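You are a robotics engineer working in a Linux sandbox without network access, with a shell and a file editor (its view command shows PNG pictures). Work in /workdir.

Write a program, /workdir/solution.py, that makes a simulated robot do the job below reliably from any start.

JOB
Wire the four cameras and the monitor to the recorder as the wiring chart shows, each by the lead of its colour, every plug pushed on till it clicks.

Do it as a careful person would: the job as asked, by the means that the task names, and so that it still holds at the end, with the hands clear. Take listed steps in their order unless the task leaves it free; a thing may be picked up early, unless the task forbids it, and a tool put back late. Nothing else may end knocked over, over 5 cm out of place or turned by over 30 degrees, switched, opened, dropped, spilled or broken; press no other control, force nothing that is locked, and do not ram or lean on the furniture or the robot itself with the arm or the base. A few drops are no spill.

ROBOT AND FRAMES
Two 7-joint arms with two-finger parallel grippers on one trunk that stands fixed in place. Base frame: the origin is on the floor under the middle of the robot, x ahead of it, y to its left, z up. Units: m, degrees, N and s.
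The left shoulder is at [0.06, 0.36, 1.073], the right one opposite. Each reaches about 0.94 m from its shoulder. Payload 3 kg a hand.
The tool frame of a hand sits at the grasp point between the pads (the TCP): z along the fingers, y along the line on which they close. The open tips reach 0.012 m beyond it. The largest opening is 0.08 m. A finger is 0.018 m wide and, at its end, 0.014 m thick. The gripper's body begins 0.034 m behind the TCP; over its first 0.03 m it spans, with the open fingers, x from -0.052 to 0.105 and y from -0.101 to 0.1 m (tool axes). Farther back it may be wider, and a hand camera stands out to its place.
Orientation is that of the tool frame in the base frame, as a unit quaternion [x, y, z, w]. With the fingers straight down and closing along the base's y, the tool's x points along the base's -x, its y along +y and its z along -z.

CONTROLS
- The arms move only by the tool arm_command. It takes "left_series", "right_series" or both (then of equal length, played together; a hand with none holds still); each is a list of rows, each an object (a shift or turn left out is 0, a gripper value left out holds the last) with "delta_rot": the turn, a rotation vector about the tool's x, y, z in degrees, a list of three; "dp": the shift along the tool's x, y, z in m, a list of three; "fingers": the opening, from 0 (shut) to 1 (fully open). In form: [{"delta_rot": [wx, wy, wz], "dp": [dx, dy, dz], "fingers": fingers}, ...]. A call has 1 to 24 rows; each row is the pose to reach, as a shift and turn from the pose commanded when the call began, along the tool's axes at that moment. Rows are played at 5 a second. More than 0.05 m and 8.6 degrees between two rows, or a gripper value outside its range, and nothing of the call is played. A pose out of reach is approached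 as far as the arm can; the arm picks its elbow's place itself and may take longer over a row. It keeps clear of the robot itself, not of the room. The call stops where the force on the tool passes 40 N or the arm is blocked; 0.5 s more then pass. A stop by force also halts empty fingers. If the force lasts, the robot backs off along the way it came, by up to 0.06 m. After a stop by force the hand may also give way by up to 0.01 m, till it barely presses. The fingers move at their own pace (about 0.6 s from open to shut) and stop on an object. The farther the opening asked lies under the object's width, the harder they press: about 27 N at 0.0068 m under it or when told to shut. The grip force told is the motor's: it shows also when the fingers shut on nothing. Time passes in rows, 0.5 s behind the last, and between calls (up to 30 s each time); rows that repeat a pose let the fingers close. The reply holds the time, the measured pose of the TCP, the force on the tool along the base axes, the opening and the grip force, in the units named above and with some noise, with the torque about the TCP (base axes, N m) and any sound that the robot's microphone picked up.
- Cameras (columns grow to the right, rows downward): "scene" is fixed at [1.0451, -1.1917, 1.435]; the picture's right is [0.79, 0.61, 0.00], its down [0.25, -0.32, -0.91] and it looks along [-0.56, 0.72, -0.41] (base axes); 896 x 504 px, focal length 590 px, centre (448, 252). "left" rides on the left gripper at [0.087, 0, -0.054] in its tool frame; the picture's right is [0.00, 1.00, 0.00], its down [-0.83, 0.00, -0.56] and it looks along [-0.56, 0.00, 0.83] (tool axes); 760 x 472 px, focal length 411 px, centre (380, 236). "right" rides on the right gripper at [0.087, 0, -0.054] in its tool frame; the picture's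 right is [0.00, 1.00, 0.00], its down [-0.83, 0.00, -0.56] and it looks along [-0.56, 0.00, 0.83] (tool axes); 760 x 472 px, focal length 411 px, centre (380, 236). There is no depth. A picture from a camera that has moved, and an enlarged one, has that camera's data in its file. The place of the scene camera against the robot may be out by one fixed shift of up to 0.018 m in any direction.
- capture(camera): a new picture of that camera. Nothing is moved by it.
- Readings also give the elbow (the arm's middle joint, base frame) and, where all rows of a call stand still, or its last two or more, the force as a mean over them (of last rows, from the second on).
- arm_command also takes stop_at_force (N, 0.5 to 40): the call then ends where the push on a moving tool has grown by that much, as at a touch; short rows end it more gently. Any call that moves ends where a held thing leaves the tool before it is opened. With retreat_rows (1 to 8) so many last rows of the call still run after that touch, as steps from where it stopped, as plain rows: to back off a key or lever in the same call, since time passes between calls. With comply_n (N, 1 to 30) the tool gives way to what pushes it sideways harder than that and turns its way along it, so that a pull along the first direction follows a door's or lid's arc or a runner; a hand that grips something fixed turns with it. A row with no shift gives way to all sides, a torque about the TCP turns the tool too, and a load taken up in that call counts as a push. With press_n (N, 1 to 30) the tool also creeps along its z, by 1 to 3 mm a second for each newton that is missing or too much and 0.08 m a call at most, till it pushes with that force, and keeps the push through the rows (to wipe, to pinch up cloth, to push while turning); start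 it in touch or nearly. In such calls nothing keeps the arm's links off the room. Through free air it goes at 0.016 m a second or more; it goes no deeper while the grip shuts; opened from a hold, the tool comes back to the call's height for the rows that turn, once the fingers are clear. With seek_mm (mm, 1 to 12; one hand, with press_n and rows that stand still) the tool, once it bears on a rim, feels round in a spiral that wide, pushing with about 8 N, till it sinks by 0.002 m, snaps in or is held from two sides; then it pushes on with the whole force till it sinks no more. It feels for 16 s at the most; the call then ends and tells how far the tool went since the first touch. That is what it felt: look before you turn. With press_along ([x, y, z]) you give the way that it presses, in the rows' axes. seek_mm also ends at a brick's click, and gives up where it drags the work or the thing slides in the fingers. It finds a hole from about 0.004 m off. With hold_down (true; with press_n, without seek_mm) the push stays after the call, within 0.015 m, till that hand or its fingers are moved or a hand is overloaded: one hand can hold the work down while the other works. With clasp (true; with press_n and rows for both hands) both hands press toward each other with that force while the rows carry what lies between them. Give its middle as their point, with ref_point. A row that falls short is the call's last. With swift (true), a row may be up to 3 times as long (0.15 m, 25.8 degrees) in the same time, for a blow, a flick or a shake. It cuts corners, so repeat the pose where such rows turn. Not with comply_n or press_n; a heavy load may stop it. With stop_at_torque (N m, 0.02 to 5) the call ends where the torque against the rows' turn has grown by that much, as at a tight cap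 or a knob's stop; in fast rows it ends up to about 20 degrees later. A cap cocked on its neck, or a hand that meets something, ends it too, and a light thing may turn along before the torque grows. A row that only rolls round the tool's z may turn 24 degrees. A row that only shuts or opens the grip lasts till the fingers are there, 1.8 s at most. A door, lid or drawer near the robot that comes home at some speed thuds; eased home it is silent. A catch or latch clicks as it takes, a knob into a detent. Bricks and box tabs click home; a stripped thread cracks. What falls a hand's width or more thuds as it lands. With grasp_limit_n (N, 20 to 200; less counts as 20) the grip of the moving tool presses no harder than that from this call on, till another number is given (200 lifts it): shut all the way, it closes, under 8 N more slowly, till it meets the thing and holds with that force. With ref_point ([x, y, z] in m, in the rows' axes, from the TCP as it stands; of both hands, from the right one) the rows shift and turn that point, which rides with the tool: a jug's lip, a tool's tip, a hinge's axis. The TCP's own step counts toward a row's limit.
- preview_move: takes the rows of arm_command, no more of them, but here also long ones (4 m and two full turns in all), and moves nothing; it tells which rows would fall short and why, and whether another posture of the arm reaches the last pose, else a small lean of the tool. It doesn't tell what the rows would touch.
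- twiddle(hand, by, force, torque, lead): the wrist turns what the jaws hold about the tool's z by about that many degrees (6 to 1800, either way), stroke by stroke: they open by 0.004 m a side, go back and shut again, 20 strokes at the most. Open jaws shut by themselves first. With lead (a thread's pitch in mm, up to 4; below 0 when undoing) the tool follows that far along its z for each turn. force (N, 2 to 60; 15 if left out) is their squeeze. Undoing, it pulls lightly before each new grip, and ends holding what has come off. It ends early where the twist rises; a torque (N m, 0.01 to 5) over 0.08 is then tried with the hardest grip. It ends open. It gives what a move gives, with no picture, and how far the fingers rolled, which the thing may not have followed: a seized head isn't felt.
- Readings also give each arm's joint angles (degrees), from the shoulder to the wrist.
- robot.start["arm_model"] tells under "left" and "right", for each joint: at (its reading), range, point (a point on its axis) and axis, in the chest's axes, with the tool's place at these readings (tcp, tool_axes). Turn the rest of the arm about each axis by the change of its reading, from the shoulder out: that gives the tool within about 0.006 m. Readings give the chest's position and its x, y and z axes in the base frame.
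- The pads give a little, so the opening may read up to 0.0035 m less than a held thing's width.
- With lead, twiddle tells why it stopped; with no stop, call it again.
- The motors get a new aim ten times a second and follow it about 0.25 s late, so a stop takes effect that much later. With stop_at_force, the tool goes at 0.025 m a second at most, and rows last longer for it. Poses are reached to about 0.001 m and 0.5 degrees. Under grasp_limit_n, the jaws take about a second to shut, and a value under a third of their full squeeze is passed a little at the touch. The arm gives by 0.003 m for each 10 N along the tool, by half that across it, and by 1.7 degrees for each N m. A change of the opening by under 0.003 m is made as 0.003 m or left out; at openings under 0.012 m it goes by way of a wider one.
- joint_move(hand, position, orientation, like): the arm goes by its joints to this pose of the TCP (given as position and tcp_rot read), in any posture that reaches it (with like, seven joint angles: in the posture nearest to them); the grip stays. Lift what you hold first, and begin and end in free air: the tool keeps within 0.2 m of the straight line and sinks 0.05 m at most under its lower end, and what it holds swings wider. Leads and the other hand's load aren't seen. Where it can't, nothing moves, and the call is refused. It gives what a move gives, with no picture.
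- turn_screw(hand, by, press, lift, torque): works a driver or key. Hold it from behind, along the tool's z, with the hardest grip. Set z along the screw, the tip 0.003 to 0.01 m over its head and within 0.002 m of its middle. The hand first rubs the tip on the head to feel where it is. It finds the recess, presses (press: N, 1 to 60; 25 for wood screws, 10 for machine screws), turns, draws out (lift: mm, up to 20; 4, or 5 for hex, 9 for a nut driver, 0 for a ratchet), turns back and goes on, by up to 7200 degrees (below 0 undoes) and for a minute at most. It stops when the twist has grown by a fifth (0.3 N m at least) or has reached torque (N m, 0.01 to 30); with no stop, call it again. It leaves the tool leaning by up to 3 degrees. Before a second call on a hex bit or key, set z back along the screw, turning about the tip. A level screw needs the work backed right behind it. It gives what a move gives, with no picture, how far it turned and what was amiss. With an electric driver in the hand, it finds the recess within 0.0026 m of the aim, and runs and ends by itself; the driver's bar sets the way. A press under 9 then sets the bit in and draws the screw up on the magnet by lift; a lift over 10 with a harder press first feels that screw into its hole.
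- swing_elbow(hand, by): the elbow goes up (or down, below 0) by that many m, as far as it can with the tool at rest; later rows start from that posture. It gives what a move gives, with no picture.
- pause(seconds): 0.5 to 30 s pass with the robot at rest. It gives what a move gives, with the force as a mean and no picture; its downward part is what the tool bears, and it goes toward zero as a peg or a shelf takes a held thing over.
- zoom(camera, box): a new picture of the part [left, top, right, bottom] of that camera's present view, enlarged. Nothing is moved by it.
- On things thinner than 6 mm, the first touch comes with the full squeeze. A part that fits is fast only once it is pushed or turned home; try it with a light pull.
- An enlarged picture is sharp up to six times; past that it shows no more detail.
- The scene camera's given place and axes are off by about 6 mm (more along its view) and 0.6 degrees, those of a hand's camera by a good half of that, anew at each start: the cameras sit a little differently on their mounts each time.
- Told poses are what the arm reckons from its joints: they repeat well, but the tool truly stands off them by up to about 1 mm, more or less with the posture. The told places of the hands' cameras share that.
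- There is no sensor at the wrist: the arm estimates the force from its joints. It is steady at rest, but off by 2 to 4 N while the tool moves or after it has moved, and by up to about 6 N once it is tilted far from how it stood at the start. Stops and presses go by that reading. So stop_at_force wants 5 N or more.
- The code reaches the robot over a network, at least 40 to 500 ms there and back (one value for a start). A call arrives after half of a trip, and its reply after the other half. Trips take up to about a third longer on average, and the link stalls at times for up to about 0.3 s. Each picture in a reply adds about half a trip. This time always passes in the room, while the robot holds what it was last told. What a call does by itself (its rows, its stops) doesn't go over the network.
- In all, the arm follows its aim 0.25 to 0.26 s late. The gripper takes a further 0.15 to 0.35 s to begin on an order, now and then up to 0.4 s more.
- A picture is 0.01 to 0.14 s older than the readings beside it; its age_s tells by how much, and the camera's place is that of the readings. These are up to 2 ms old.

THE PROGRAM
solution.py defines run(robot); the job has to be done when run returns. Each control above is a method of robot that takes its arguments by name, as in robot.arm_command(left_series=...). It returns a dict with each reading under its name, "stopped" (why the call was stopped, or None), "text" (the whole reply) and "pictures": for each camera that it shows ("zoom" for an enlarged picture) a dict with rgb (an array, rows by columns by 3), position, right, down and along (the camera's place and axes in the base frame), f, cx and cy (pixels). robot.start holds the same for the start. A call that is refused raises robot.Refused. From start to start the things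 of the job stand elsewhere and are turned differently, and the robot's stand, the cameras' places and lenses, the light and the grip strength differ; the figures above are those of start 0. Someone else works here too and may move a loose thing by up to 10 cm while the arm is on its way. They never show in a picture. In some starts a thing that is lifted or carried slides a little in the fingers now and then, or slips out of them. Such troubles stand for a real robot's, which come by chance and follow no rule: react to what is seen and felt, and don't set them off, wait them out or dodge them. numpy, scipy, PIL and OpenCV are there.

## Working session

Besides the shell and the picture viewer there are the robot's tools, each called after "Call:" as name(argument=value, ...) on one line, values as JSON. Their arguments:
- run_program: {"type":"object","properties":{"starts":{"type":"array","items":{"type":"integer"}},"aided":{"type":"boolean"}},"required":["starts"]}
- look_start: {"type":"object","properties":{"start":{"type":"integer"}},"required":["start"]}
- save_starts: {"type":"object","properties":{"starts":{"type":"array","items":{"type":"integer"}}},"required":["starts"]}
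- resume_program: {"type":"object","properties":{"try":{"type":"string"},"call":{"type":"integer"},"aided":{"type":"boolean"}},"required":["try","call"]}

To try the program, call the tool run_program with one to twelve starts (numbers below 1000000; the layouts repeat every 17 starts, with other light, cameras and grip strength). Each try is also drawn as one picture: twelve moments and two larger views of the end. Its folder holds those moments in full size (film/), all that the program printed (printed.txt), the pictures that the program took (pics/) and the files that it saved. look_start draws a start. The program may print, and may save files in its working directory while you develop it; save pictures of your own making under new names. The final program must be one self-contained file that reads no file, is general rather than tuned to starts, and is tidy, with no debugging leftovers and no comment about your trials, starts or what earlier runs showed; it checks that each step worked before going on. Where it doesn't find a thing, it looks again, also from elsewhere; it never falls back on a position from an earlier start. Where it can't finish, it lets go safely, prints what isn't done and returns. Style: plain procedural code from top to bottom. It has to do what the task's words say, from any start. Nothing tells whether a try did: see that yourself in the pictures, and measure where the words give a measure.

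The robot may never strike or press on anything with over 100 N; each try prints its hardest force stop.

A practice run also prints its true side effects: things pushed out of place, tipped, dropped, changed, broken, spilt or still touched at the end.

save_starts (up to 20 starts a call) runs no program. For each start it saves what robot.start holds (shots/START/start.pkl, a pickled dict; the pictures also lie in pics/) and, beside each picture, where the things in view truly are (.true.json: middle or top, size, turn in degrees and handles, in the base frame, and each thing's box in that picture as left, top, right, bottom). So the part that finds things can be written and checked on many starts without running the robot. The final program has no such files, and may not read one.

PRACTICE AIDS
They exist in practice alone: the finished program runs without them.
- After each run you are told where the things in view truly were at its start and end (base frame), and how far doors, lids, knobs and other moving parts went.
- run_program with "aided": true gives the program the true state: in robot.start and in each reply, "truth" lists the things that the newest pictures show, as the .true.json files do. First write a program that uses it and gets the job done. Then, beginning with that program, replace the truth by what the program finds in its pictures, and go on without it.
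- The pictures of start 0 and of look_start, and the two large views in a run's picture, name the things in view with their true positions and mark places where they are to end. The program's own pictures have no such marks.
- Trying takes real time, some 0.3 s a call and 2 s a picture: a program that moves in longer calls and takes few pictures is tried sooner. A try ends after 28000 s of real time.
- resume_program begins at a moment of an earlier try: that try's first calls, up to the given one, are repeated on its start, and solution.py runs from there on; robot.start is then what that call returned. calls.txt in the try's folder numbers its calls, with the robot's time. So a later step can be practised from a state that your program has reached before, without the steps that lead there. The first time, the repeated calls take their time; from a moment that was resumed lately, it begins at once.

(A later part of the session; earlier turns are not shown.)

```bash
cd /workdir && cat src/c_see.py src/d_board.py src/e_chart.py
```

```text
# ---------------------------------------------------------------------------------------------------------- pictures

def view_of(picture, mount=np.zeros(6), origin=None, axes=None):
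    """A picture with its camera in the board's frame, corrected for the way the camera sits on its mount."""
    origin, axes = (S["origin"], S["axes"]) if origin is None else (origin, axes)
    told = np.stack([picture["right"], picture["down"], picture["along"]], 1)
    return {"rgb": picture["rgb"], "f": picture["f"], "centre": np.array([picture["cx"], picture["cy"]]),
            "position": axes.T @ (picture["position"] + told @ mount[:3] - origin),
            "axes": axes.T @ told @ Rotation.from_rotvec(mount[3:]).as_matrix()}


def take_picture(camera="right", box=None):
    reply = S["robot"].capture(camera=camera) if box is None else S["robot"].zoom(camera=camera, box=box)
    return next(iter(reply["pictures"].values()))


def look(box=None):
    return view_of(take_picture(box=box), S["mount"])


def project(view, points):
    """Pixel coordinates, with the middle of the first pixel at 0."""
    local = (np.asarray(points) - view["position"]) @ view["axes"]
    return view["centre"] - 0.5 + view["f"] * local[..., :2] / np.maximum(local[..., 2:], 1e-3)


def in_picture(view, pixels, border=0):
    height, width = view["rgb"].shape[:2]
    return ((pixels >= border) & (pixels <= np.array([width - 1, height - 1]) - border)).all(-1)


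def behind_fingers(view, points):
    """Which points the open fingers may hide from a hand's camera."""
    local = (np.asarray(points) - view["position"]) @ view["axes"]
    return (local[..., 1] > 0.24 * local[..., 2]) & (np.abs(local[..., 0]) > 0.29 * local[..., 2])


def sample(image, pixels):
    pixels = np.asarray(pixels, np.float32)
    return cv2.remap(image, pixels[..., 0], pixels[..., 1], cv2.INTER_LINEAR, borderMode=cv2.BORDER_REPLICATE)


def level_grid(u_range, n_range, height, cell):
    u, n = np.meshgrid(np.arange(*u_range, cell), np.arange(*n_range, cell))
    return np.dstack([u, n, np.full(u.shape, height)])


def blur(image, sigma):
    return cv2.GaussianBlur(np.asarray(image, np.float32), (0, 0), sigma)


# ---------------------------------------------------------------------------------------------------------- the board

def guess_board(pictures):
    """Likely frames (score, origin, yaw) of the board, best first: a dark recorder between light boxes, wood before it."""
    cell = 0.005
    grid = level_grid((0.1, 1.3), (-0.8, 0.8), TABLE_Z + BOX_TOP, cell)
    votes, weight = np.zeros(grid.shape), np.full(grid.shape[:2], 0.05)
    for camera, picture in pictures:
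        view = view_of(picture, origin=np.zeros(3), axes=np.eye(3))
        pixels = project(view, grid)
        seen = in_picture(view, pixels) & ~(behind_fingers(view, grid) & (camera != "scene"))
        red, green, blue = np.moveaxis(np.log(sample(blur(view["rgb"], 1.2), pixels) + 4.0), -1, 0)
        brown = seen & (red - blue > 0.4) & (red - blue < 0.95) & (green > 4.5)
        if brown.sum() > 200:
            warmth, level = red - blue - np.median((red - blue)[brown]), green - np.median(green[brown])
            grey = np.clip((-0.15 - warmth) / 0.15, 0, 1)
            bright = np.clip((level + 0.6) / 0.3, 0, 1)
            trust = seen * (0.4 if camera == "scene" else 1.0)
            votes += trust[..., None] * np.dstack([grey * (1 - bright), grey * bright, (1 - grey) * bright])
            weight += trust
    dark, light, wood = np.moveaxis((votes / weight[..., None]).astype(np.float32), -1, 0)
    parts = [(dark, [(-0.10, 0.10, 0.018, 0.12)]), (dark, [(-0.10, -0.07, 0.02, 0.12), (0.07, 0.10, 0.02, 0.12)]),
             (light, [(-0.265, -0.195, 0.018, 0.045), (-0.185, -0.115, 0.018, 0.045)]),
             (light, [(0.115, 0.185, 0.018, 0.09), (0.195, 0.26, 0.018, 0.05)]), (dark, [(0.28, 0.365, 0.02, 0.06)]),
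             (wood, [(-0.15, 0.3, -0.14, -0.06)]), (1 - dark, [(-0.09, 0.09, 0.125, 0.15)])]
    x, y = np.meshgrid(*[np.arange(-76, 77) * cell] * 2)
    found = []
    for yaw in np.arange(-150.0, -0.1, 2.5):
        u, n = x * way(yaw)[0] + y * way(yaw)[1], y * way(yaw)[0] - x * way(yaw)[1]
        score = 0.0
        for image, boxes in parts:
            mask = sum((u > u0) & (u < u1) & (n > n0) & (n < n1) for u0, u1, n0, n1 in boxes)
            score = score + np.log(0.15 + cv2.filter2D(image, -1, (mask / mask.sum()).astype(np.float32)))
        row, column = np.unravel_index(score.argmax(), score.shape)
        found.append((score.max(), np.r_[grid[row, column, :2], TABLE_Z], yaw))
    guesses = []
    for score, origin, yaw in sorted(found, key=lambda item: -item[0]):
        if all(np.linalg.norm(origin - other) > 0.04 or abs(yaw - turn) > 15 for _, other, turn in guesses):
            guesses.append((score, origin, yaw))
    return guesses


def find_pin_holes(view, names, reach, slack):
    """Pixels of the dark pin holes in the sockets' pale faces, sought up to reach from where they are expected."""
    cell, half = 0.0002, 16
    radius = np.hypot(*np.mgrid[-half:half + 1, -half:half + 1]) * cell
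    template, mask = blur(radius > 0.0008, 1.5), (radius < 0.003).astype(np.float32)
    span = int((reach + slack) / cell)
    across, upward = np.meshgrid(*[np.arange(-span - half, span + half + 1) * cell] * 2)
    grey, scores = view["rgb"].astype(np.float32).mean(2), {}
    for name in names:
        tip = np.array([SOCKETS[name], 0.0, SOCKET_H])
        if in_picture(view, project(view, tip), 15) and not behind_fingers(view, tip):
            patch = sample(grey, project(view, tip + np.dstack([across, 0 * across, upward])))
            score = np.nan_to_num(cv2.matchTemplate(patch, template, cv2.TM_CCOEFF_NORMED, mask=mask), 0, 0, 0, 0)
            scores[name] = score * (cv2.erode(blur(patch, 8.0), np.ones((3, 3)))[half:-half, half:-half] > 25)
    if not scores:
        return {}
    size = 2 * int(slack / cell) + 1
    joint = blur(sum(cv2.dilate(score, np.ones((size, size))) ** 2 for score in scores.values()), size / 4)
    middle = np.array(np.unravel_index(joint.argmax(), joint.shape))
    holes = {}
    for name, score in scores.items():
        low = np.maximum(middle - size // 2 - 2, 0)
        window = score[low[0]:low[0] + size + 4, low[1]:low[1] + size + 4]
        if window.max() > 0.7:
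            peak = ndimage.center_of_mass(np.maximum(window - window.max() + 0.05, 0))
            rise, aside = (low + peak - span) * cell
            holes[name] = project(view, [SOCKETS[name] + aside, 0.0, SOCKET_H + rise])
    return holes


def adjust_frame(sightings, guess):
    """Fit the board's frame and the camera's mount to the pin holes seen. Gives their misses in pixels."""
    def misses(x):
        axes = Rotation.from_euler("z", x[9], degrees=True).as_matrix()
        return np.concatenate([
            project(view_of(picture, x[:6], x[6:9], axes), [[SOCKETS[name], 0, SOCKET_H] for name in holes])
            - list(holes.values()) for picture, holes in sightings if holes])

    prior, spread = np.r_[np.zeros(6), guess], np.array([0.005] * 3 + [0.012] * 3 + [0.02, 0.02, 0.004, 3.0])
    fit = least_squares(lambda x: np.r_[misses(x).ravel(), 0.5 * (x - prior) / spread],
                        np.r_[S["mount"], S["origin"], S["yaw"]], x_scale=spread, loss="soft_l1", f_scale=0.7).x
    S["mount"] = fit[:6]
    set_frame(fit[6:9], fit[9])
    return np.linalg.norm(misses(fit), axis=1)


def measure_board(origin, yaw):
    """Look at the sockets from several sides. True if they are where this guess has them, now known exactly."""
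    S["mount"] = np.zeros(6)
    set_frame(origin, yaw)
    stations = [(0.0, -0.09, 0.115, 90, 15, 0), (-0.06, -0.07, 0.10, 60, 15, 0), (0.0, -0.07, 0.11, 90, 10, 25),
                (0.0, -0.06, 0.115, 90, -3, 0), (0.0, -0.07, 0.11, 90, 10, -25), (0.06, -0.07, 0.10, 120, 15, 0),
                (0.02, -0.08, 0.115, 90, 33, 0), (0.20, -0.09, 0.11, 90, 22, 0)]
    move(raised(np.array(stations[0], float), 0.25), opening=0.08)
    sightings = []
    for station in stations:
        move(station, wait=1)
        picture = take_picture()
        first = not sightings
        holes = find_pin_holes(view_of(picture, S["mount"]), list(SOCKETS)[2:7] if first else SOCKETS,
                               *((0.013, 0.009) if first else (0.009, 0.003)))
        if first and len(holes) < 4:
            return False
        sightings.append((picture, holes))
        adjust_frame(sightings, np.r_[origin, yaw])
    sightings = [(picture, find_pin_holes(view_of(picture, S["mount"]), SOCKETS, 0.0005, 0.001))
                 for picture, _ in sightings]
    misses = adjust_frame(sightings, np.r_[origin, yaw])
    return len(misses) >= 25 and np.median(misses) < 1.0


def find_board():
    guesses = [guess[1:] for guess in guess_board(S["robot"].start["pictures"].items())[:2]]
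    guesses += [(np.array([0.1, -0.25, TABLE_Z]) + 0.65 * way(ahead), ahead - 90.0) for ahead in (25.0, 0.0, 55.0)]
    for origin, yaw in guesses:
        set_frame(origin, yaw)
        move(raised(S["at"], 0.3), OVERVIEW + [0, 0.03, 0, 0, 12, 0], opening=0.08, wait=1)
        score, origin, yaw = guess_board([("right", take_picture())])[0]
        if score > -1.5 and measure_board(origin, yaw):
            return True
    return False


# ---------------------------------------------------------------------------------------------------------- the chart

def find_stripes(rgb):
    """The ends of the coloured stripes that run between two dark labels in an upright picture, by colour."""
    hue, saturation, value = np.moveaxis(cv2.cvtColor(blur(rgb, 0.7) / 255, cv2.COLOR_RGB2HSV), -1, 0)
    stripes = {}
    for colour, middle, width, least in (("red", 0, 18, 0.55), ("yellow", 46, 12, 0.52), ("green", 125, 45, 0.3),
                                         ("blue", 225, 30, 0.35)):
        labels, _ = ndimage.label((np.abs(wrap(hue - middle)) < width) & (saturation > least) & (value > 0.25))
        for index, box in enumerate(ndimage.find_objects(labels), 1):
            y, x = np.nonzero(labels[box] == index)
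            if np.ptp(x) > 60 and len(x) < 0.1 * np.ptp(x) ** 2:
                x, y = x + box[1].start, y + box[0].start
                left, right = [np.array([end, np.polyval(np.polyfit(x, y, 1), end)]) for end in (x.min(), x.max())]
                beyond, below = [sample(value, left + np.array(shares)[None, :, None] * (right - left) + [0, down])
                                 for shares, down in (([-0.02, 1.02], 0.0), ([0.05, 0.5, 0.95], 0.075 * np.ptp(x)))]
                if beyond.max() < 0.65 * below.min():
                    stripes[colour] = np.array([left, right])
    return stripes


def word_shape(ink):
    """A word without its gaps and its last letter, each brought to one size, as one vector of length 1."""
    word = ink[(ink > 0.5).any(1)].astype(np.float32)
    letters, count = ndimage.label((word > 0.5).any(0))
    parts = [blur(cv2.resize(word[:, columns], size, interpolation=cv2.INTER_AREA), 1.5).ravel()
             for columns, size in ((letters > 0, (80, 20)), (letters == count, (20, 20)))]
    return np.concatenate([(part - part.mean()) / (np.std(part) * np.sqrt(2 * len(part)) + 1e-6) for part in parts])


def read_labels(labels, names):
    """Which of these names each label (light on dark) shows, or None if that is not clear."""
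    samples = [[word_shape(cv2.putText(np.zeros((120, 600), np.uint8), name, (20, 90), font, 3.0, 255, 10) / 255)
                for name in names] for font in (cv2.FONT_HERSHEY_DUPLEX, cv2.FONT_HERSHEY_COMPLEX)]
    shapes = []
    for label in labels:
        ink = ramp(label, *np.percentile(label, [10, 95]))
        pieces, _ = ndimage.label(ink > 0.5)
        ink[np.isin(pieces, np.r_[0, pieces[0], pieces[-1], pieces[:, 0], pieces[:, -1]])] = 0.0
        if (ink > 0.5).sum() < 100:
            return None
        shapes.append(word_shape(ink))
    alike = (np.array(samples) @ np.array(shapes).T).max(0).T
    orders = sorted(permutations(range(len(names))), key=lambda order: -alike[:, order].trace())
    clear = alike[:, orders[0]].trace() - alike[:, orders[1]].trace() > 0.2
    return [names[k] for k in orders[0]] if clear else None


def chart_in(picture):
    """For each colour the two sockets that this picture of the chart joins by it, or None."""
    rgb = picture["rgb"][::-1, ::-1].copy()
    stripes = find_stripes(rgb)
    if len(stripes) < 4:
        return None
    levels = np.array([ends[:, 1].mean() for ends in stripes.values()])
    rows = np.round((levels - levels.min()) / max(np.diff(np.sort(levels)).min(), 1.0)).astype(int)
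    if rows.max() > 4 or len(set(rows)) < 4:
        return None
    sheet = np.array([[side, row] for row in rows for side in (0.0, 1.0)])
    warp = cv2.findHomography(sheet, np.vstack(list(stripes.values())))[0]
    grey = rgb.astype(np.float32).mean(2)

    def label(row, left, right):
        spots = np.dstack(np.meshgrid(np.arange(left, right, 0.003), row + np.arange(-0.6, 0.26, 0.012)))
        return sample(grey, cv2.perspectiveTransform(spots, warp))

    spare = [row for row in range(rows.max() - 4, 5) if row not in rows]
    rows = np.r_[rows, min(spare, key=lambda row: max(np.median(label(row, *ends)) for ends in LABELS))]
    devices = read_labels([label(row, *LABELS[0]) for row in rows], ["DOOR", "YARD", "GATE", "SHED", "MONITOR"])
    inputs = read_labels([label(row, *LABELS[1]) for row in rows], ["CH 1", "CH 2", "CH 3", "CH 4", "OUT"])
    return dict(zip(list(stripes) + ["white"], zip(devices, inputs))) if devices and inputs else None


def read_chart():
    """Look at the chart behind the board, from other places too if need be."""
    for u, n, h, tilt in ((0.05, -0.08, 0.40, 20.0), (0.05, -0.04, 0.44, 12.0), (0.14, -0.08, 0.40, 20.0),
                          (-0.04, -0.08, 0.40, 20.0), (0.05, -0.06, 0.33, 28.0)):
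        move(np.array([u, n, h, 90.0, tilt, 0.0]), opening=0.08, wait=1)
        chart = chart_in(take_picture())
        if chart:
            return chart
    return None
```

```bash
cd /workdir && cat src/e_plugs.py src/f_room.py
```

```text
# ---------------------------------------------------------------------------------------------------------- the leads

def ramp(value, low, high):
    return np.clip((value - low) / (high - low), 0.0, 1.0).astype(np.float32)


def colour_maps(view):
    """For each lead's colour, how surely each pixel has it. Colours are judged against the wood around them."""
    if "maps" not in view:
        log = np.log(blur(view["rgb"], 0.6) + 8.0)
        spots = project(view, level_grid((-0.3, 0.42), (-0.27, -0.01), 0.0, 0.004))
        tones = sample(log, spots)[in_picture(view, spots)]
        tones = tones if len(tones) > 50 else log[::8, ::8].reshape(-1, 3)
        wood = np.median(tones[tones[:, 0] >= np.percentile(tones[:, 0], 30)], 0)
        apart = log - wood
        bare = ((np.abs(np.diff(apart)).max(-1) < 0.16) & (np.abs(apart[..., 1] + 0.1) < 0.45)).astype(np.float32)
        small = cv2.resize(np.dstack([apart * bare[..., None], bare]), None, fx=0.125, fy=0.125,
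                           interpolation=cv2.INTER_AREA)
        around = cv2.resize(blur(small, 4.0), log.shape[1::-1])
        red, green, blue = np.moveaxis(apart - around[..., :3] / (around[..., 3:] + 0.02), -1, 0)
        rg, gb = red - green, green - blue
        lit = ramp(np.maximum(np.maximum(red, green), blue), -1.3, -0.9)
        cold = ramp(log[..., 2] - log[..., 0], 0.0, 0.3) * ramp(-gb, 0.3, 0.5) * lit
        view["maps"] = {
            "wood": ramp(-np.maximum(np.abs(rg), np.abs(gb)), -0.22, -0.14) * ramp(green, -0.55, -0.4),
            "red": lit * ramp(rg, 0.22, 0.55),
            "green": lit * ramp(-rg, 0.25, 0.55) * ramp(gb, -0.2, -0.05),
            "blue": cold,
            "yellow": ramp(gb, 0.14, 0.4) * ramp(-np.abs(rg), -0.42, -0.3) * ramp(green, -0.75, -0.5),
            "white": ramp(blue - red + 0.5 * blue, 0.22, 0.45) * ramp(-gb, 0.0, 0.06) * ramp(green, -0.5, -0.25)
            * (1 - cv2.dilate(cold, np.ones((5, 5))))}
    return view["maps"]


def seen_as(view, colour, points):
    """The colour's map at these points (any shape of array); 0 outside the picture."""
    pixels = project(view, points)
    flat = pixels.reshape(-1, 2)
    values = ndimage.map_coordinates(colour_maps(view)[colour], [flat[:, 1], flat[:, 0]], order=1)
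    return values.reshape(pixels.shape[:-1])


def plug_scores(view, colour, centres, headings):
    """How much a plug of this colour seems to lie at each centre with each heading: up to about 1."""
    forward, left = way(headings).T, way(headings + 90.0).T

    def shown(name, along, across):
        s, t = np.meshgrid(np.arange(along[0], along[1] + 1e-6, 0.002), across)
        spots = s[..., None] * forward[:, None, None] + t[..., None] * left[:, None, None]
        return seen_as(view, name, centres[:, None, None, None] + spots)

    body = shown(colour, (-0.010, 0.004), np.arange(-0.005, 0.006, 0.002)).mean((-1, -2))
    boot = shown(colour, (-0.026, -0.014), [0.0]).mean((-1, -2))
    tail = shown(colour, (-0.044, -0.032), np.arange(-0.004, 0.005, 0.002)).max(-2).mean(-1)
    metal = shown("white", (0.010, 0.022), [-0.003, 0.0, 0.003]).max(-2).mean(-1)
    around = (shown(colour, (-0.010, 0.010), [-0.014, -0.011, 0.011, 0.014]).mean((-1, -2))
              + shown(colour, (-0.028, -0.020), [-0.009, -0.007, 0.007, 0.009]).mean((-1, -2)))
    beyond = (shown(colour, (0.033, 0.045), np.arange(-0.004, 0.005, 0.002)).max(-2).mean(-1) if colour == "white"
              else shown(colour, (0.010, 0.022), [-0.003, 0.0, 0.003]).mean((-1, -2)))
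    return body - 0.25 * (1 - boot) - 0.15 * (1 - tail) - 0.1 * (1 - metal) - 0.4 * around - 0.3 * beyond


def find_plugs(view, colour, u_range=(-0.40, 0.52), n_range=(-0.36, 0.008)):
    """Plugs of this colour that lie on the table, most certain first."""
    grid = level_grid(u_range, n_range, PLUG_H, 0.001)
    painted = seen_as(view, colour, grid)
    for name in S["made"]:
        painted[hidden_by_plug(view, name, grid)] = 0.0
    solid = blur(painted, 3.5)
    peaks = (solid == cv2.dilate(solid, np.ones((9, 9)))) & (solid > 0.55) & (blur(painted, 14.0) < 0.5)
    labels, count = ndimage.label(peaks)
    headings = np.arange(0.0, 360.0, 7.5)
    nearby = level_grid((-0.006, 0.007), (-0.006, 0.007), 0.0, 0.002).reshape(-1, 3)
    found = []
    for row, column in ndimage.center_of_mass(peaks, labels, range(1, count + 1)):
        centres = grid[int(row), int(column)] + nearby
        if not in_picture(view, project(view, centres + 3 * nearby), 2).all():
            continue
        scores = plug_scores(view, colour, centres, headings)
        best, turn = np.unravel_index(scores.argmax(), scores.shape)
        found.append({"colour": colour, "centre": centres[best], "heading": headings[turn], "pitch": 0.0,
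                      "score": scores.max()})
    plugs = []
    for plug in sorted(found, key=lambda item: -item["score"]):
        if plug["score"] > 0.4 and all(np.linalg.norm(plug["centre"] - other["centre"]) > 0.014 and
                                       np.linalg.norm(plug["centre"] - tip_of(other, 0.016)) > 0.010 for other in plugs):
            plugs.append(plug)
    return plugs


def hidden_by_plug(view, socket, grid):
    """Which points of a level grid lie behind the plug on this socket."""
    rays = grid - view["position"]
    at_level = view["position"] + rays * (SOCKET_H - view["position"][2]) / rays[..., 2:]
    return (np.abs(at_level[..., 0] - SOCKETS[socket]) < 0.011) & (at_level[..., 1] > SEATED_N - 0.018)


def axis_of(plug):
    return way(plug["heading"]) * np.cos(np.radians(plug["pitch"])) + UP * np.sin(np.radians(plug["pitch"]))


def tip_of(plug, length=0.025):
    return plug["centre"] + length * axis_of(plug)


def outline_rings(plug):
    """Rings round the plug's coloured part, from the cable to the front of its body."""
    axis, side = axis_of(plug), way(plug["heading"] + 90.0)
    angle = np.linspace(0, 2 * np.pi, 16, endpoint=False)[:, None]
    ring = np.cos(angle) * side + np.sin(angle) * np.cross(axis, side)
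    profile = PROFILE + ([(0.007, 0.0035), (0.024, 0.0035)] if plug["colour"] == "white" else [])
    return np.array([plug["centre"] + along * axis + radius * ring for along, radius in profile])


def fit_plug(views, plug, spread):
    """Fit the plug's outline to its colour in these pictures.

    spread tells how far it may be off: along, across and up (m), in heading and in pitch (degrees).
    """
    crops = []
    for view in views:
        pixels = project(view, outline_rings(plug)).reshape(-1, 2)
        per_m = view["f"] / np.linalg.norm(plug["centre"] - view["position"])
        low, high = pixels.min(0) - 0.015 * per_m, pixels.max(0) + 0.015 * per_m
        zoom = 6000.0 / per_m
        grid = np.dstack(np.meshgrid(np.arange(low[0], high[0], 1 / zoom), np.arange(low[1], high[1], 1 / zoom)))
        gain = (2 * sample(colour_maps(view)[plug["colour"]], grid) - 1) * in_picture(view, grid)
        crops.append((view, low, zoom, blur(gain, 1.5)))
    spread = np.asarray(spread, float)
    axes = np.stack([axis_of(plug), way(plug["heading"] + 90.0), np.cross(axis_of(plug), way(plug["heading"] + 90.0))])

    def moved(x):
        return dict(plug, centre=plug["centre"] + (x * spread)[:3] @ axes, heading=plug["heading"] + x[3] * spread[3],
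                    pitch=plug["pitch"] + x[4] * spread[4])

    def agreement(x):
        rings, total, area = outline_rings(moved(x)), 0.0, 0.0
        for view, low, zoom, gain in crops:
            corners = np.round((project(view, rings) - low) * zoom * 16).astype(np.int32)
            mask = np.zeros(gain.shape, np.uint8)
            for k in range(len(corners) - 1):
                cv2.fillConvexPoly(mask, cv2.convexHull(corners[k:k + 2].reshape(-1, 2)), 1, shift=4)
            count = cv2.countNonZero(mask)
            total, area = total + cv2.mean(gain, mask)[0] * count, area + count
        return total, area

    scale = max(agreement(np.zeros(5))[1], 1.0)
    x = np.zeros(5)
    for size in (0.8, 0.3):
        x = minimize(lambda x: 0.008 * x @ x - agreement(x)[0] / scale, x, method="Nelder-Mead",
                     options={"initial_simplex": x + size * np.vstack([np.zeros(5), np.eye(5)]), "xatol": 0.02,
                              "fatol": 0.0005, "maxfev": 250}).x
    total, area = agreement(x)
    return dict(moved(x), match=total / max(area, 1.0))


def trace_cable(view, plug, length):
    """Points 4 mm apart along the cable from the plug's boot, as far as it can be followed."""
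    points, heading = [tip_of(plug, -0.026)], plug["heading"] + 180.0
    turns = np.arange(-30.0, 31.0, 5.0)
    while len(points) * 0.004 < length:
        ahead = points[-1] + np.arange(0.003, 0.016, 0.002)[:, None, None] * way(heading + turns).T
        ahead[..., 2] = max(0.003, PLUG_H - 0.0004 * len(points))
        shown = seen_as(view, plug["colour"], ahead).mean(0)
        if shown.max() < 0.2:
            break
        weights = np.maximum(shown - 0.001 * np.abs(turns) - shown.max() + 0.2, 0)
        heading += weights @ turns / weights.sum()
        points.append(np.r_[(points[-1] + 0.004 * way(heading))[:2], ahead[0, 0, 2]])
    return np.array(points)


def plug_edges(turn):
    """The edges that a plug shows from behind, as the two ends of short pieces: (along, aside, up) from its middle."""
    def ring(along, radius, angles):
        return np.c_[0 * angles + along, radius * np.sin(np.radians(angles)), radius * np.cos(np.radians(angles))]

    def hexagon(along, angles):
        return ring(along, 0.0075 / np.cos(np.radians((angles - turn) % 60 - 30)), angles)

    lines = [hexagon(-0.0101, np.arange(-150.0, 151.0, 7.5)), hexagon(0.0053, np.arange(-60.0, 61.0, 7.5)),
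             ring(-0.0255, 0.0029, np.arange(-90.0, 91.0, 22.5)), ring(0.026, 0.0072, np.arange(-60.0, 61.0, 10.0))]
    lines += [np.linspace([-0.0255, side * 0.0029, 0.0], [-0.018, side * 0.0038, 0.0], 5) for side in (1, -1)]
    return np.vstack([line[:-1] for line in lines]), np.vstack([line[1:] for line in lines])


def edge_field(view):
    """How surely an edge runs through each pixel, as a vector at twice the angle of its normal."""
    log = np.log(blur(view["rgb"], 0.9) + 12.0)
    x, y = cv2.Sobel(log, cv2.CV_32F, 1, 0) / 8, cv2.Sobel(log, cv2.CV_32F, 0, 1) / 8
    xx, xy, yy = (x * x).mean(2), (x * y).mean(2), (y * y).mean(2)
    strength = np.sqrt(xx + yy) + 1e-5
    field = blur(np.dstack([xx - yy, 2 * xy]) / (strength * (strength + 0.015))[..., None], 0.7)
    field[-2:] = 0.0
    return field


def fit_held_plug(view, pose, held):
    """Fit the plug's edges to a picture of it between the fingers. Gives the hold and how well it matches."""
    field, axes, fits = edge_field(view), tool_axes(*pose[3:]), []
    for turn in (0.0, 15.0, 30.0, 45.0):
        best, edges = held, plug_edges(turn)
        for spans, steps in (((9, 0.7, 8, 24), (3, 0.7, 0.5, 4)), ((2, 0.6, 1, 4), (0.5, 0.3, 0.25, 1))):
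            ranges = [np.arange(-span, span + 1e-6, step) for span, step in zip(spans, steps)]
            holds = best + np.stack(np.meshgrid(*ranges), -1).reshape(-1, 4) * [0.001, 0.001, 0.001, 1.0]
            plug_axes = Rotation.from_euler("y", holds[:, 3:], degrees=True).as_matrix() @ FINGERS_DOWN
            starts, ends, top = [project(view, pose[:3] + (holds[:, None, :3] + points @ plug_axes.swapaxes(1, 2)) @ axes.T)
                                 for points in (*edges, np.array([[-0.0101, 0.0, 0.008], [0.0053, 0.0, 0.008]]))]
            angle = 2 * np.arctan2((ends - starts)[..., 1], (ends - starts)[..., 0])
            found = sample(field, (starts + ends) / 2)
            # Seen along the plug, its front edges fall on its rear ones and are not counted again.
            weight = np.where(edges[0][:, 0] > 0.0, ramp(np.diff(top[..., 1]), 4.0, 16.0), 1.0)
            match = -(weight * (found[..., 0] * np.cos(angle) + found[..., 1] * np.sin(angle))).mean(1)
            score = match - 0.013 * np.minimum(((holds - held) / [0.003, 0.001, 0.005, 8.0]) ** 2, 6.0).sum(1)
            best = holds[score.argmax()]
        fits.append((score.max(), best, match[score.argmax()]))
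    return max(fits, key=lambda fit: fit[0])[1:]


# ---------------------------------------------------------------------------------------------------------- room for the hand

def lattice(xs, ys, zs):
    return np.stack(np.meshgrid(xs, ys, zs), -1).reshape(-1, 3)


def finger_points(opening):
    sides = opening / 2 + np.array([0.0, 0.007, 0.0145])
    return np.vstack([lattice([-0.009, 0.0, 0.009], np.r_[sides, -sides], [0.012, -0.007]),
                      lattice([-0.0105, 0.0105], np.r_[sides + 0.012, -sides - 0.012], [-0.023])])


def body_points():
    """The gripper's body, the box on its front and the camera on its back, in the tool's frame."""
    width = np.linspace(-0.101, 0.101, 19)
    return np.vstack([lattice([-0.02, 0.0, 0.02], width, [-0.034]), lattice([-0.027, 0.027], width[::2], [-0.065]),
                      lattice([-0.032, 0.032], width[::2], [-0.1]),
                      lattice([-0.052, -0.035], [-0.017, 0.0, 0.017], [-0.044, -0.08]),
                      lattice([0.0905], [-0.013, 0.0, 0.013], [-0.036]),
                      lattice([0.069, 0.105], [-0.013, 0.0, 0.013], [-0.051])])


def placed(poses, points):
    return poses[:, None, :3] + np.einsum("kij,pj->kpi", tool_axes(*poses[:, 3:].T), points)


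def fixed_boxes(without=None):
    """(u from, u to, n from, top) of all on the board that the hand has to keep off."""
    boxes = [(-0.28, 0.38, 0.011, 0.013), (-0.266, 0.368, 0.015, BOX_TOP), (-0.103, 0.103, 0.015, 0.071),
             (-0.26, -0.12, 0.035, 0.125), (0.12, 0.26, 0.035, 0.125), (0.27, 0.38, 0.075, 0.14)]
    for name, u in SOCKETS.items():
        if name != without and name in S["made"]:
            boxes += [(u - 0.0085, u + 0.0085, SEATED_N - 0.026, 0.042), (u - 0.005, u + 0.005, -0.08, 0.035)]
        elif name != without:
            boxes.append((u - 0.005, u + 0.005, 0.0, 0.039))
    return boxes


def clearance(poses, opening, plugs=(), without=None):
    """For each pose, how far the hand stays off the board, the table, these plugs and whatever else stands about."""
    fingers = finger_points(opening)
    u, n, h = np.moveaxis(placed(poses, np.vstack([fingers, body_points()])), -1, 0)
    room = h[:, len(fingers):].min(1) - 0.003
    for u0, u1, n0, top in fixed_boxes(without):
        gaps = np.maximum([np.maximum(u0 - u, u - u1), n0 - n, h - top], 0.0)
        room = np.minimum(room, np.sqrt((gaps ** 2).sum(0)).min(1))
    for plug in plugs:
        axis, (u0, n0, h0) = way(plug["heading"]), plug["centre"]
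        along = np.clip((u - u0) * axis[0] + (n - n0) * axis[1], -0.014, 0.019)
        gaps = np.sqrt((u - u0 - along * axis[0]) ** 2 + (n - n0 - along * axis[1]) ** 2 + np.maximum(h - h0, 0) ** 2)
        room = np.minimum(room, gaps.min(1) - 0.006)
    if "others" in S:
        apart = ndimage.map_coordinates(S["others"], [(n - AREA[1][0]) / 0.002, (u - AREA[0][0]) / 0.002], order=1,
                                        mode="nearest")
        room = np.minimum(room, np.hypot(apart, np.maximum(h - 0.068, 0.0)).min(1) - 0.002)
    return room


def note_other_things(view):
    """Keep, for each spot of the table, how far it is from anything bulky that is neither a lead nor the board."""
    grid = level_grid(*AREA, 0.0, 0.002)
    known = np.maximum.reduce([seen_as(view, name, grid) for name in COLOURS + ("wood",)]) > 0.3
    red = sample(view["rgb"], project(view, grid))[..., 0]
    bright = known & (red > 0.68 * np.percentile(red[known], 60)) if known.any() else known
    labels, count = ndimage.label(ndimage.binary_opening(ndimage.binary_closing(bright, np.ones((7, 7))), np.ones((9, 9))))
    if count:
        largest = labels == 1 + np.bincount(labels.ravel())[1:].argmax()
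        table = cv2.convexHull(np.argwhere(largest)[:, ::-1].astype(np.int32))
        inside = cv2.erode(cv2.fillConvexPoly(np.zeros(known.shape, np.uint8), table, 1), np.ones((7, 7))) > 0
        foreign = ~known & inside & in_picture(view, project(view, grid)) & ~behind_fingers(view, grid)
        bulky = ndimage.binary_opening(foreign & ((grid[..., 1] < 0.0) | (grid[..., 0] > 0.42)), np.ones((10, 10)))
        S["others"] = 0.002 * ndimage.distance_transform_edt(~bulky) if bulky.any() else np.ones(known.shape)


def in_reach(poses):
    """Whether the wrist stays within the arm's length and the last joint within its range."""
    finger_axis = tool_axes(*poses[:, 3:].T)[:, :, 2] @ S["axes"].T
    flange = S["origin"] + poses[:, :3] @ S["axes"].T - 0.207 * finger_axis - SHOULDER
    along = (flange * finger_axis).sum(1)
    wrist = np.hypot(np.linalg.norm(flange - along[:, None] * finger_axis, axis=1) - 0.088, along)
    twist = poses[:, 3] + S["yaw"] - np.degrees(np.arctan2(flange[:, 1], flange[:, 0]))
    return (wrist < 0.711) & (twist > -118.0) & (twist < 210.0)


def usable_heading(heading, place):
    """The same heading, counted the way round that suits the wrist at this place."""
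    outward = S["origin"] + S["axes"] @ place - SHOULDER
    middle = np.degrees(np.arctan2(outward[1], outward[0])) + 46.0 - S["yaw"]
    return middle + wrap(heading - middle)


def docking_pose(socket, held, roll, n=SEATED_N):
    """The pose that has the held plug in line with this socket, with its middle at n."""
    axes = Rotation.from_euler("y", roll, degrees=True).as_matrix() @ tool_axes(90.0, held[3])
    heading, lean, pitch = Rotation.from_matrix(axes @ FINGERS_DOWN).as_euler("ZXY", degrees=True)
    return np.r_[np.array([SOCKETS[socket], n, SOCKET_H]) - axes @ held[:3], heading, -pitch, lean]


def docking_roll(socket, held):
    """The least roll about the plug with which the hand can push it home, or None."""
    rolls = np.arange(0.0, -28.0, -3.0)
    poses = np.array([docking_pose(socket, held, roll, SEATED_N + 0.002) for roll in rolls])
    good = in_reach(poses) & (clearance(poses, RELEASE - 0.002, without=socket) > 0.0015)
    return rolls[good.argmax()] if good.any() else None


def docking_line(socket, held):
    """The poses 0.05 and 0.032 before the socket, if need be with the plug a little off level about its tip, or None."""
    for slant in (0.0, 2.0, -2.0, 4.0, -4.0, 6.0):
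        swing = (tool_axes(90.0, held[3]) - tool_axes(90.0, held[3] + slant)).T @ way(90.0)
        slanted = held + np.r_[0.022 * swing, slant]
        roll = docking_roll(socket, slanted)
        if roll is not None:
            return [docking_pose(socket, slanted, roll, n) for n in (-0.05, -0.032)]
    return None
```

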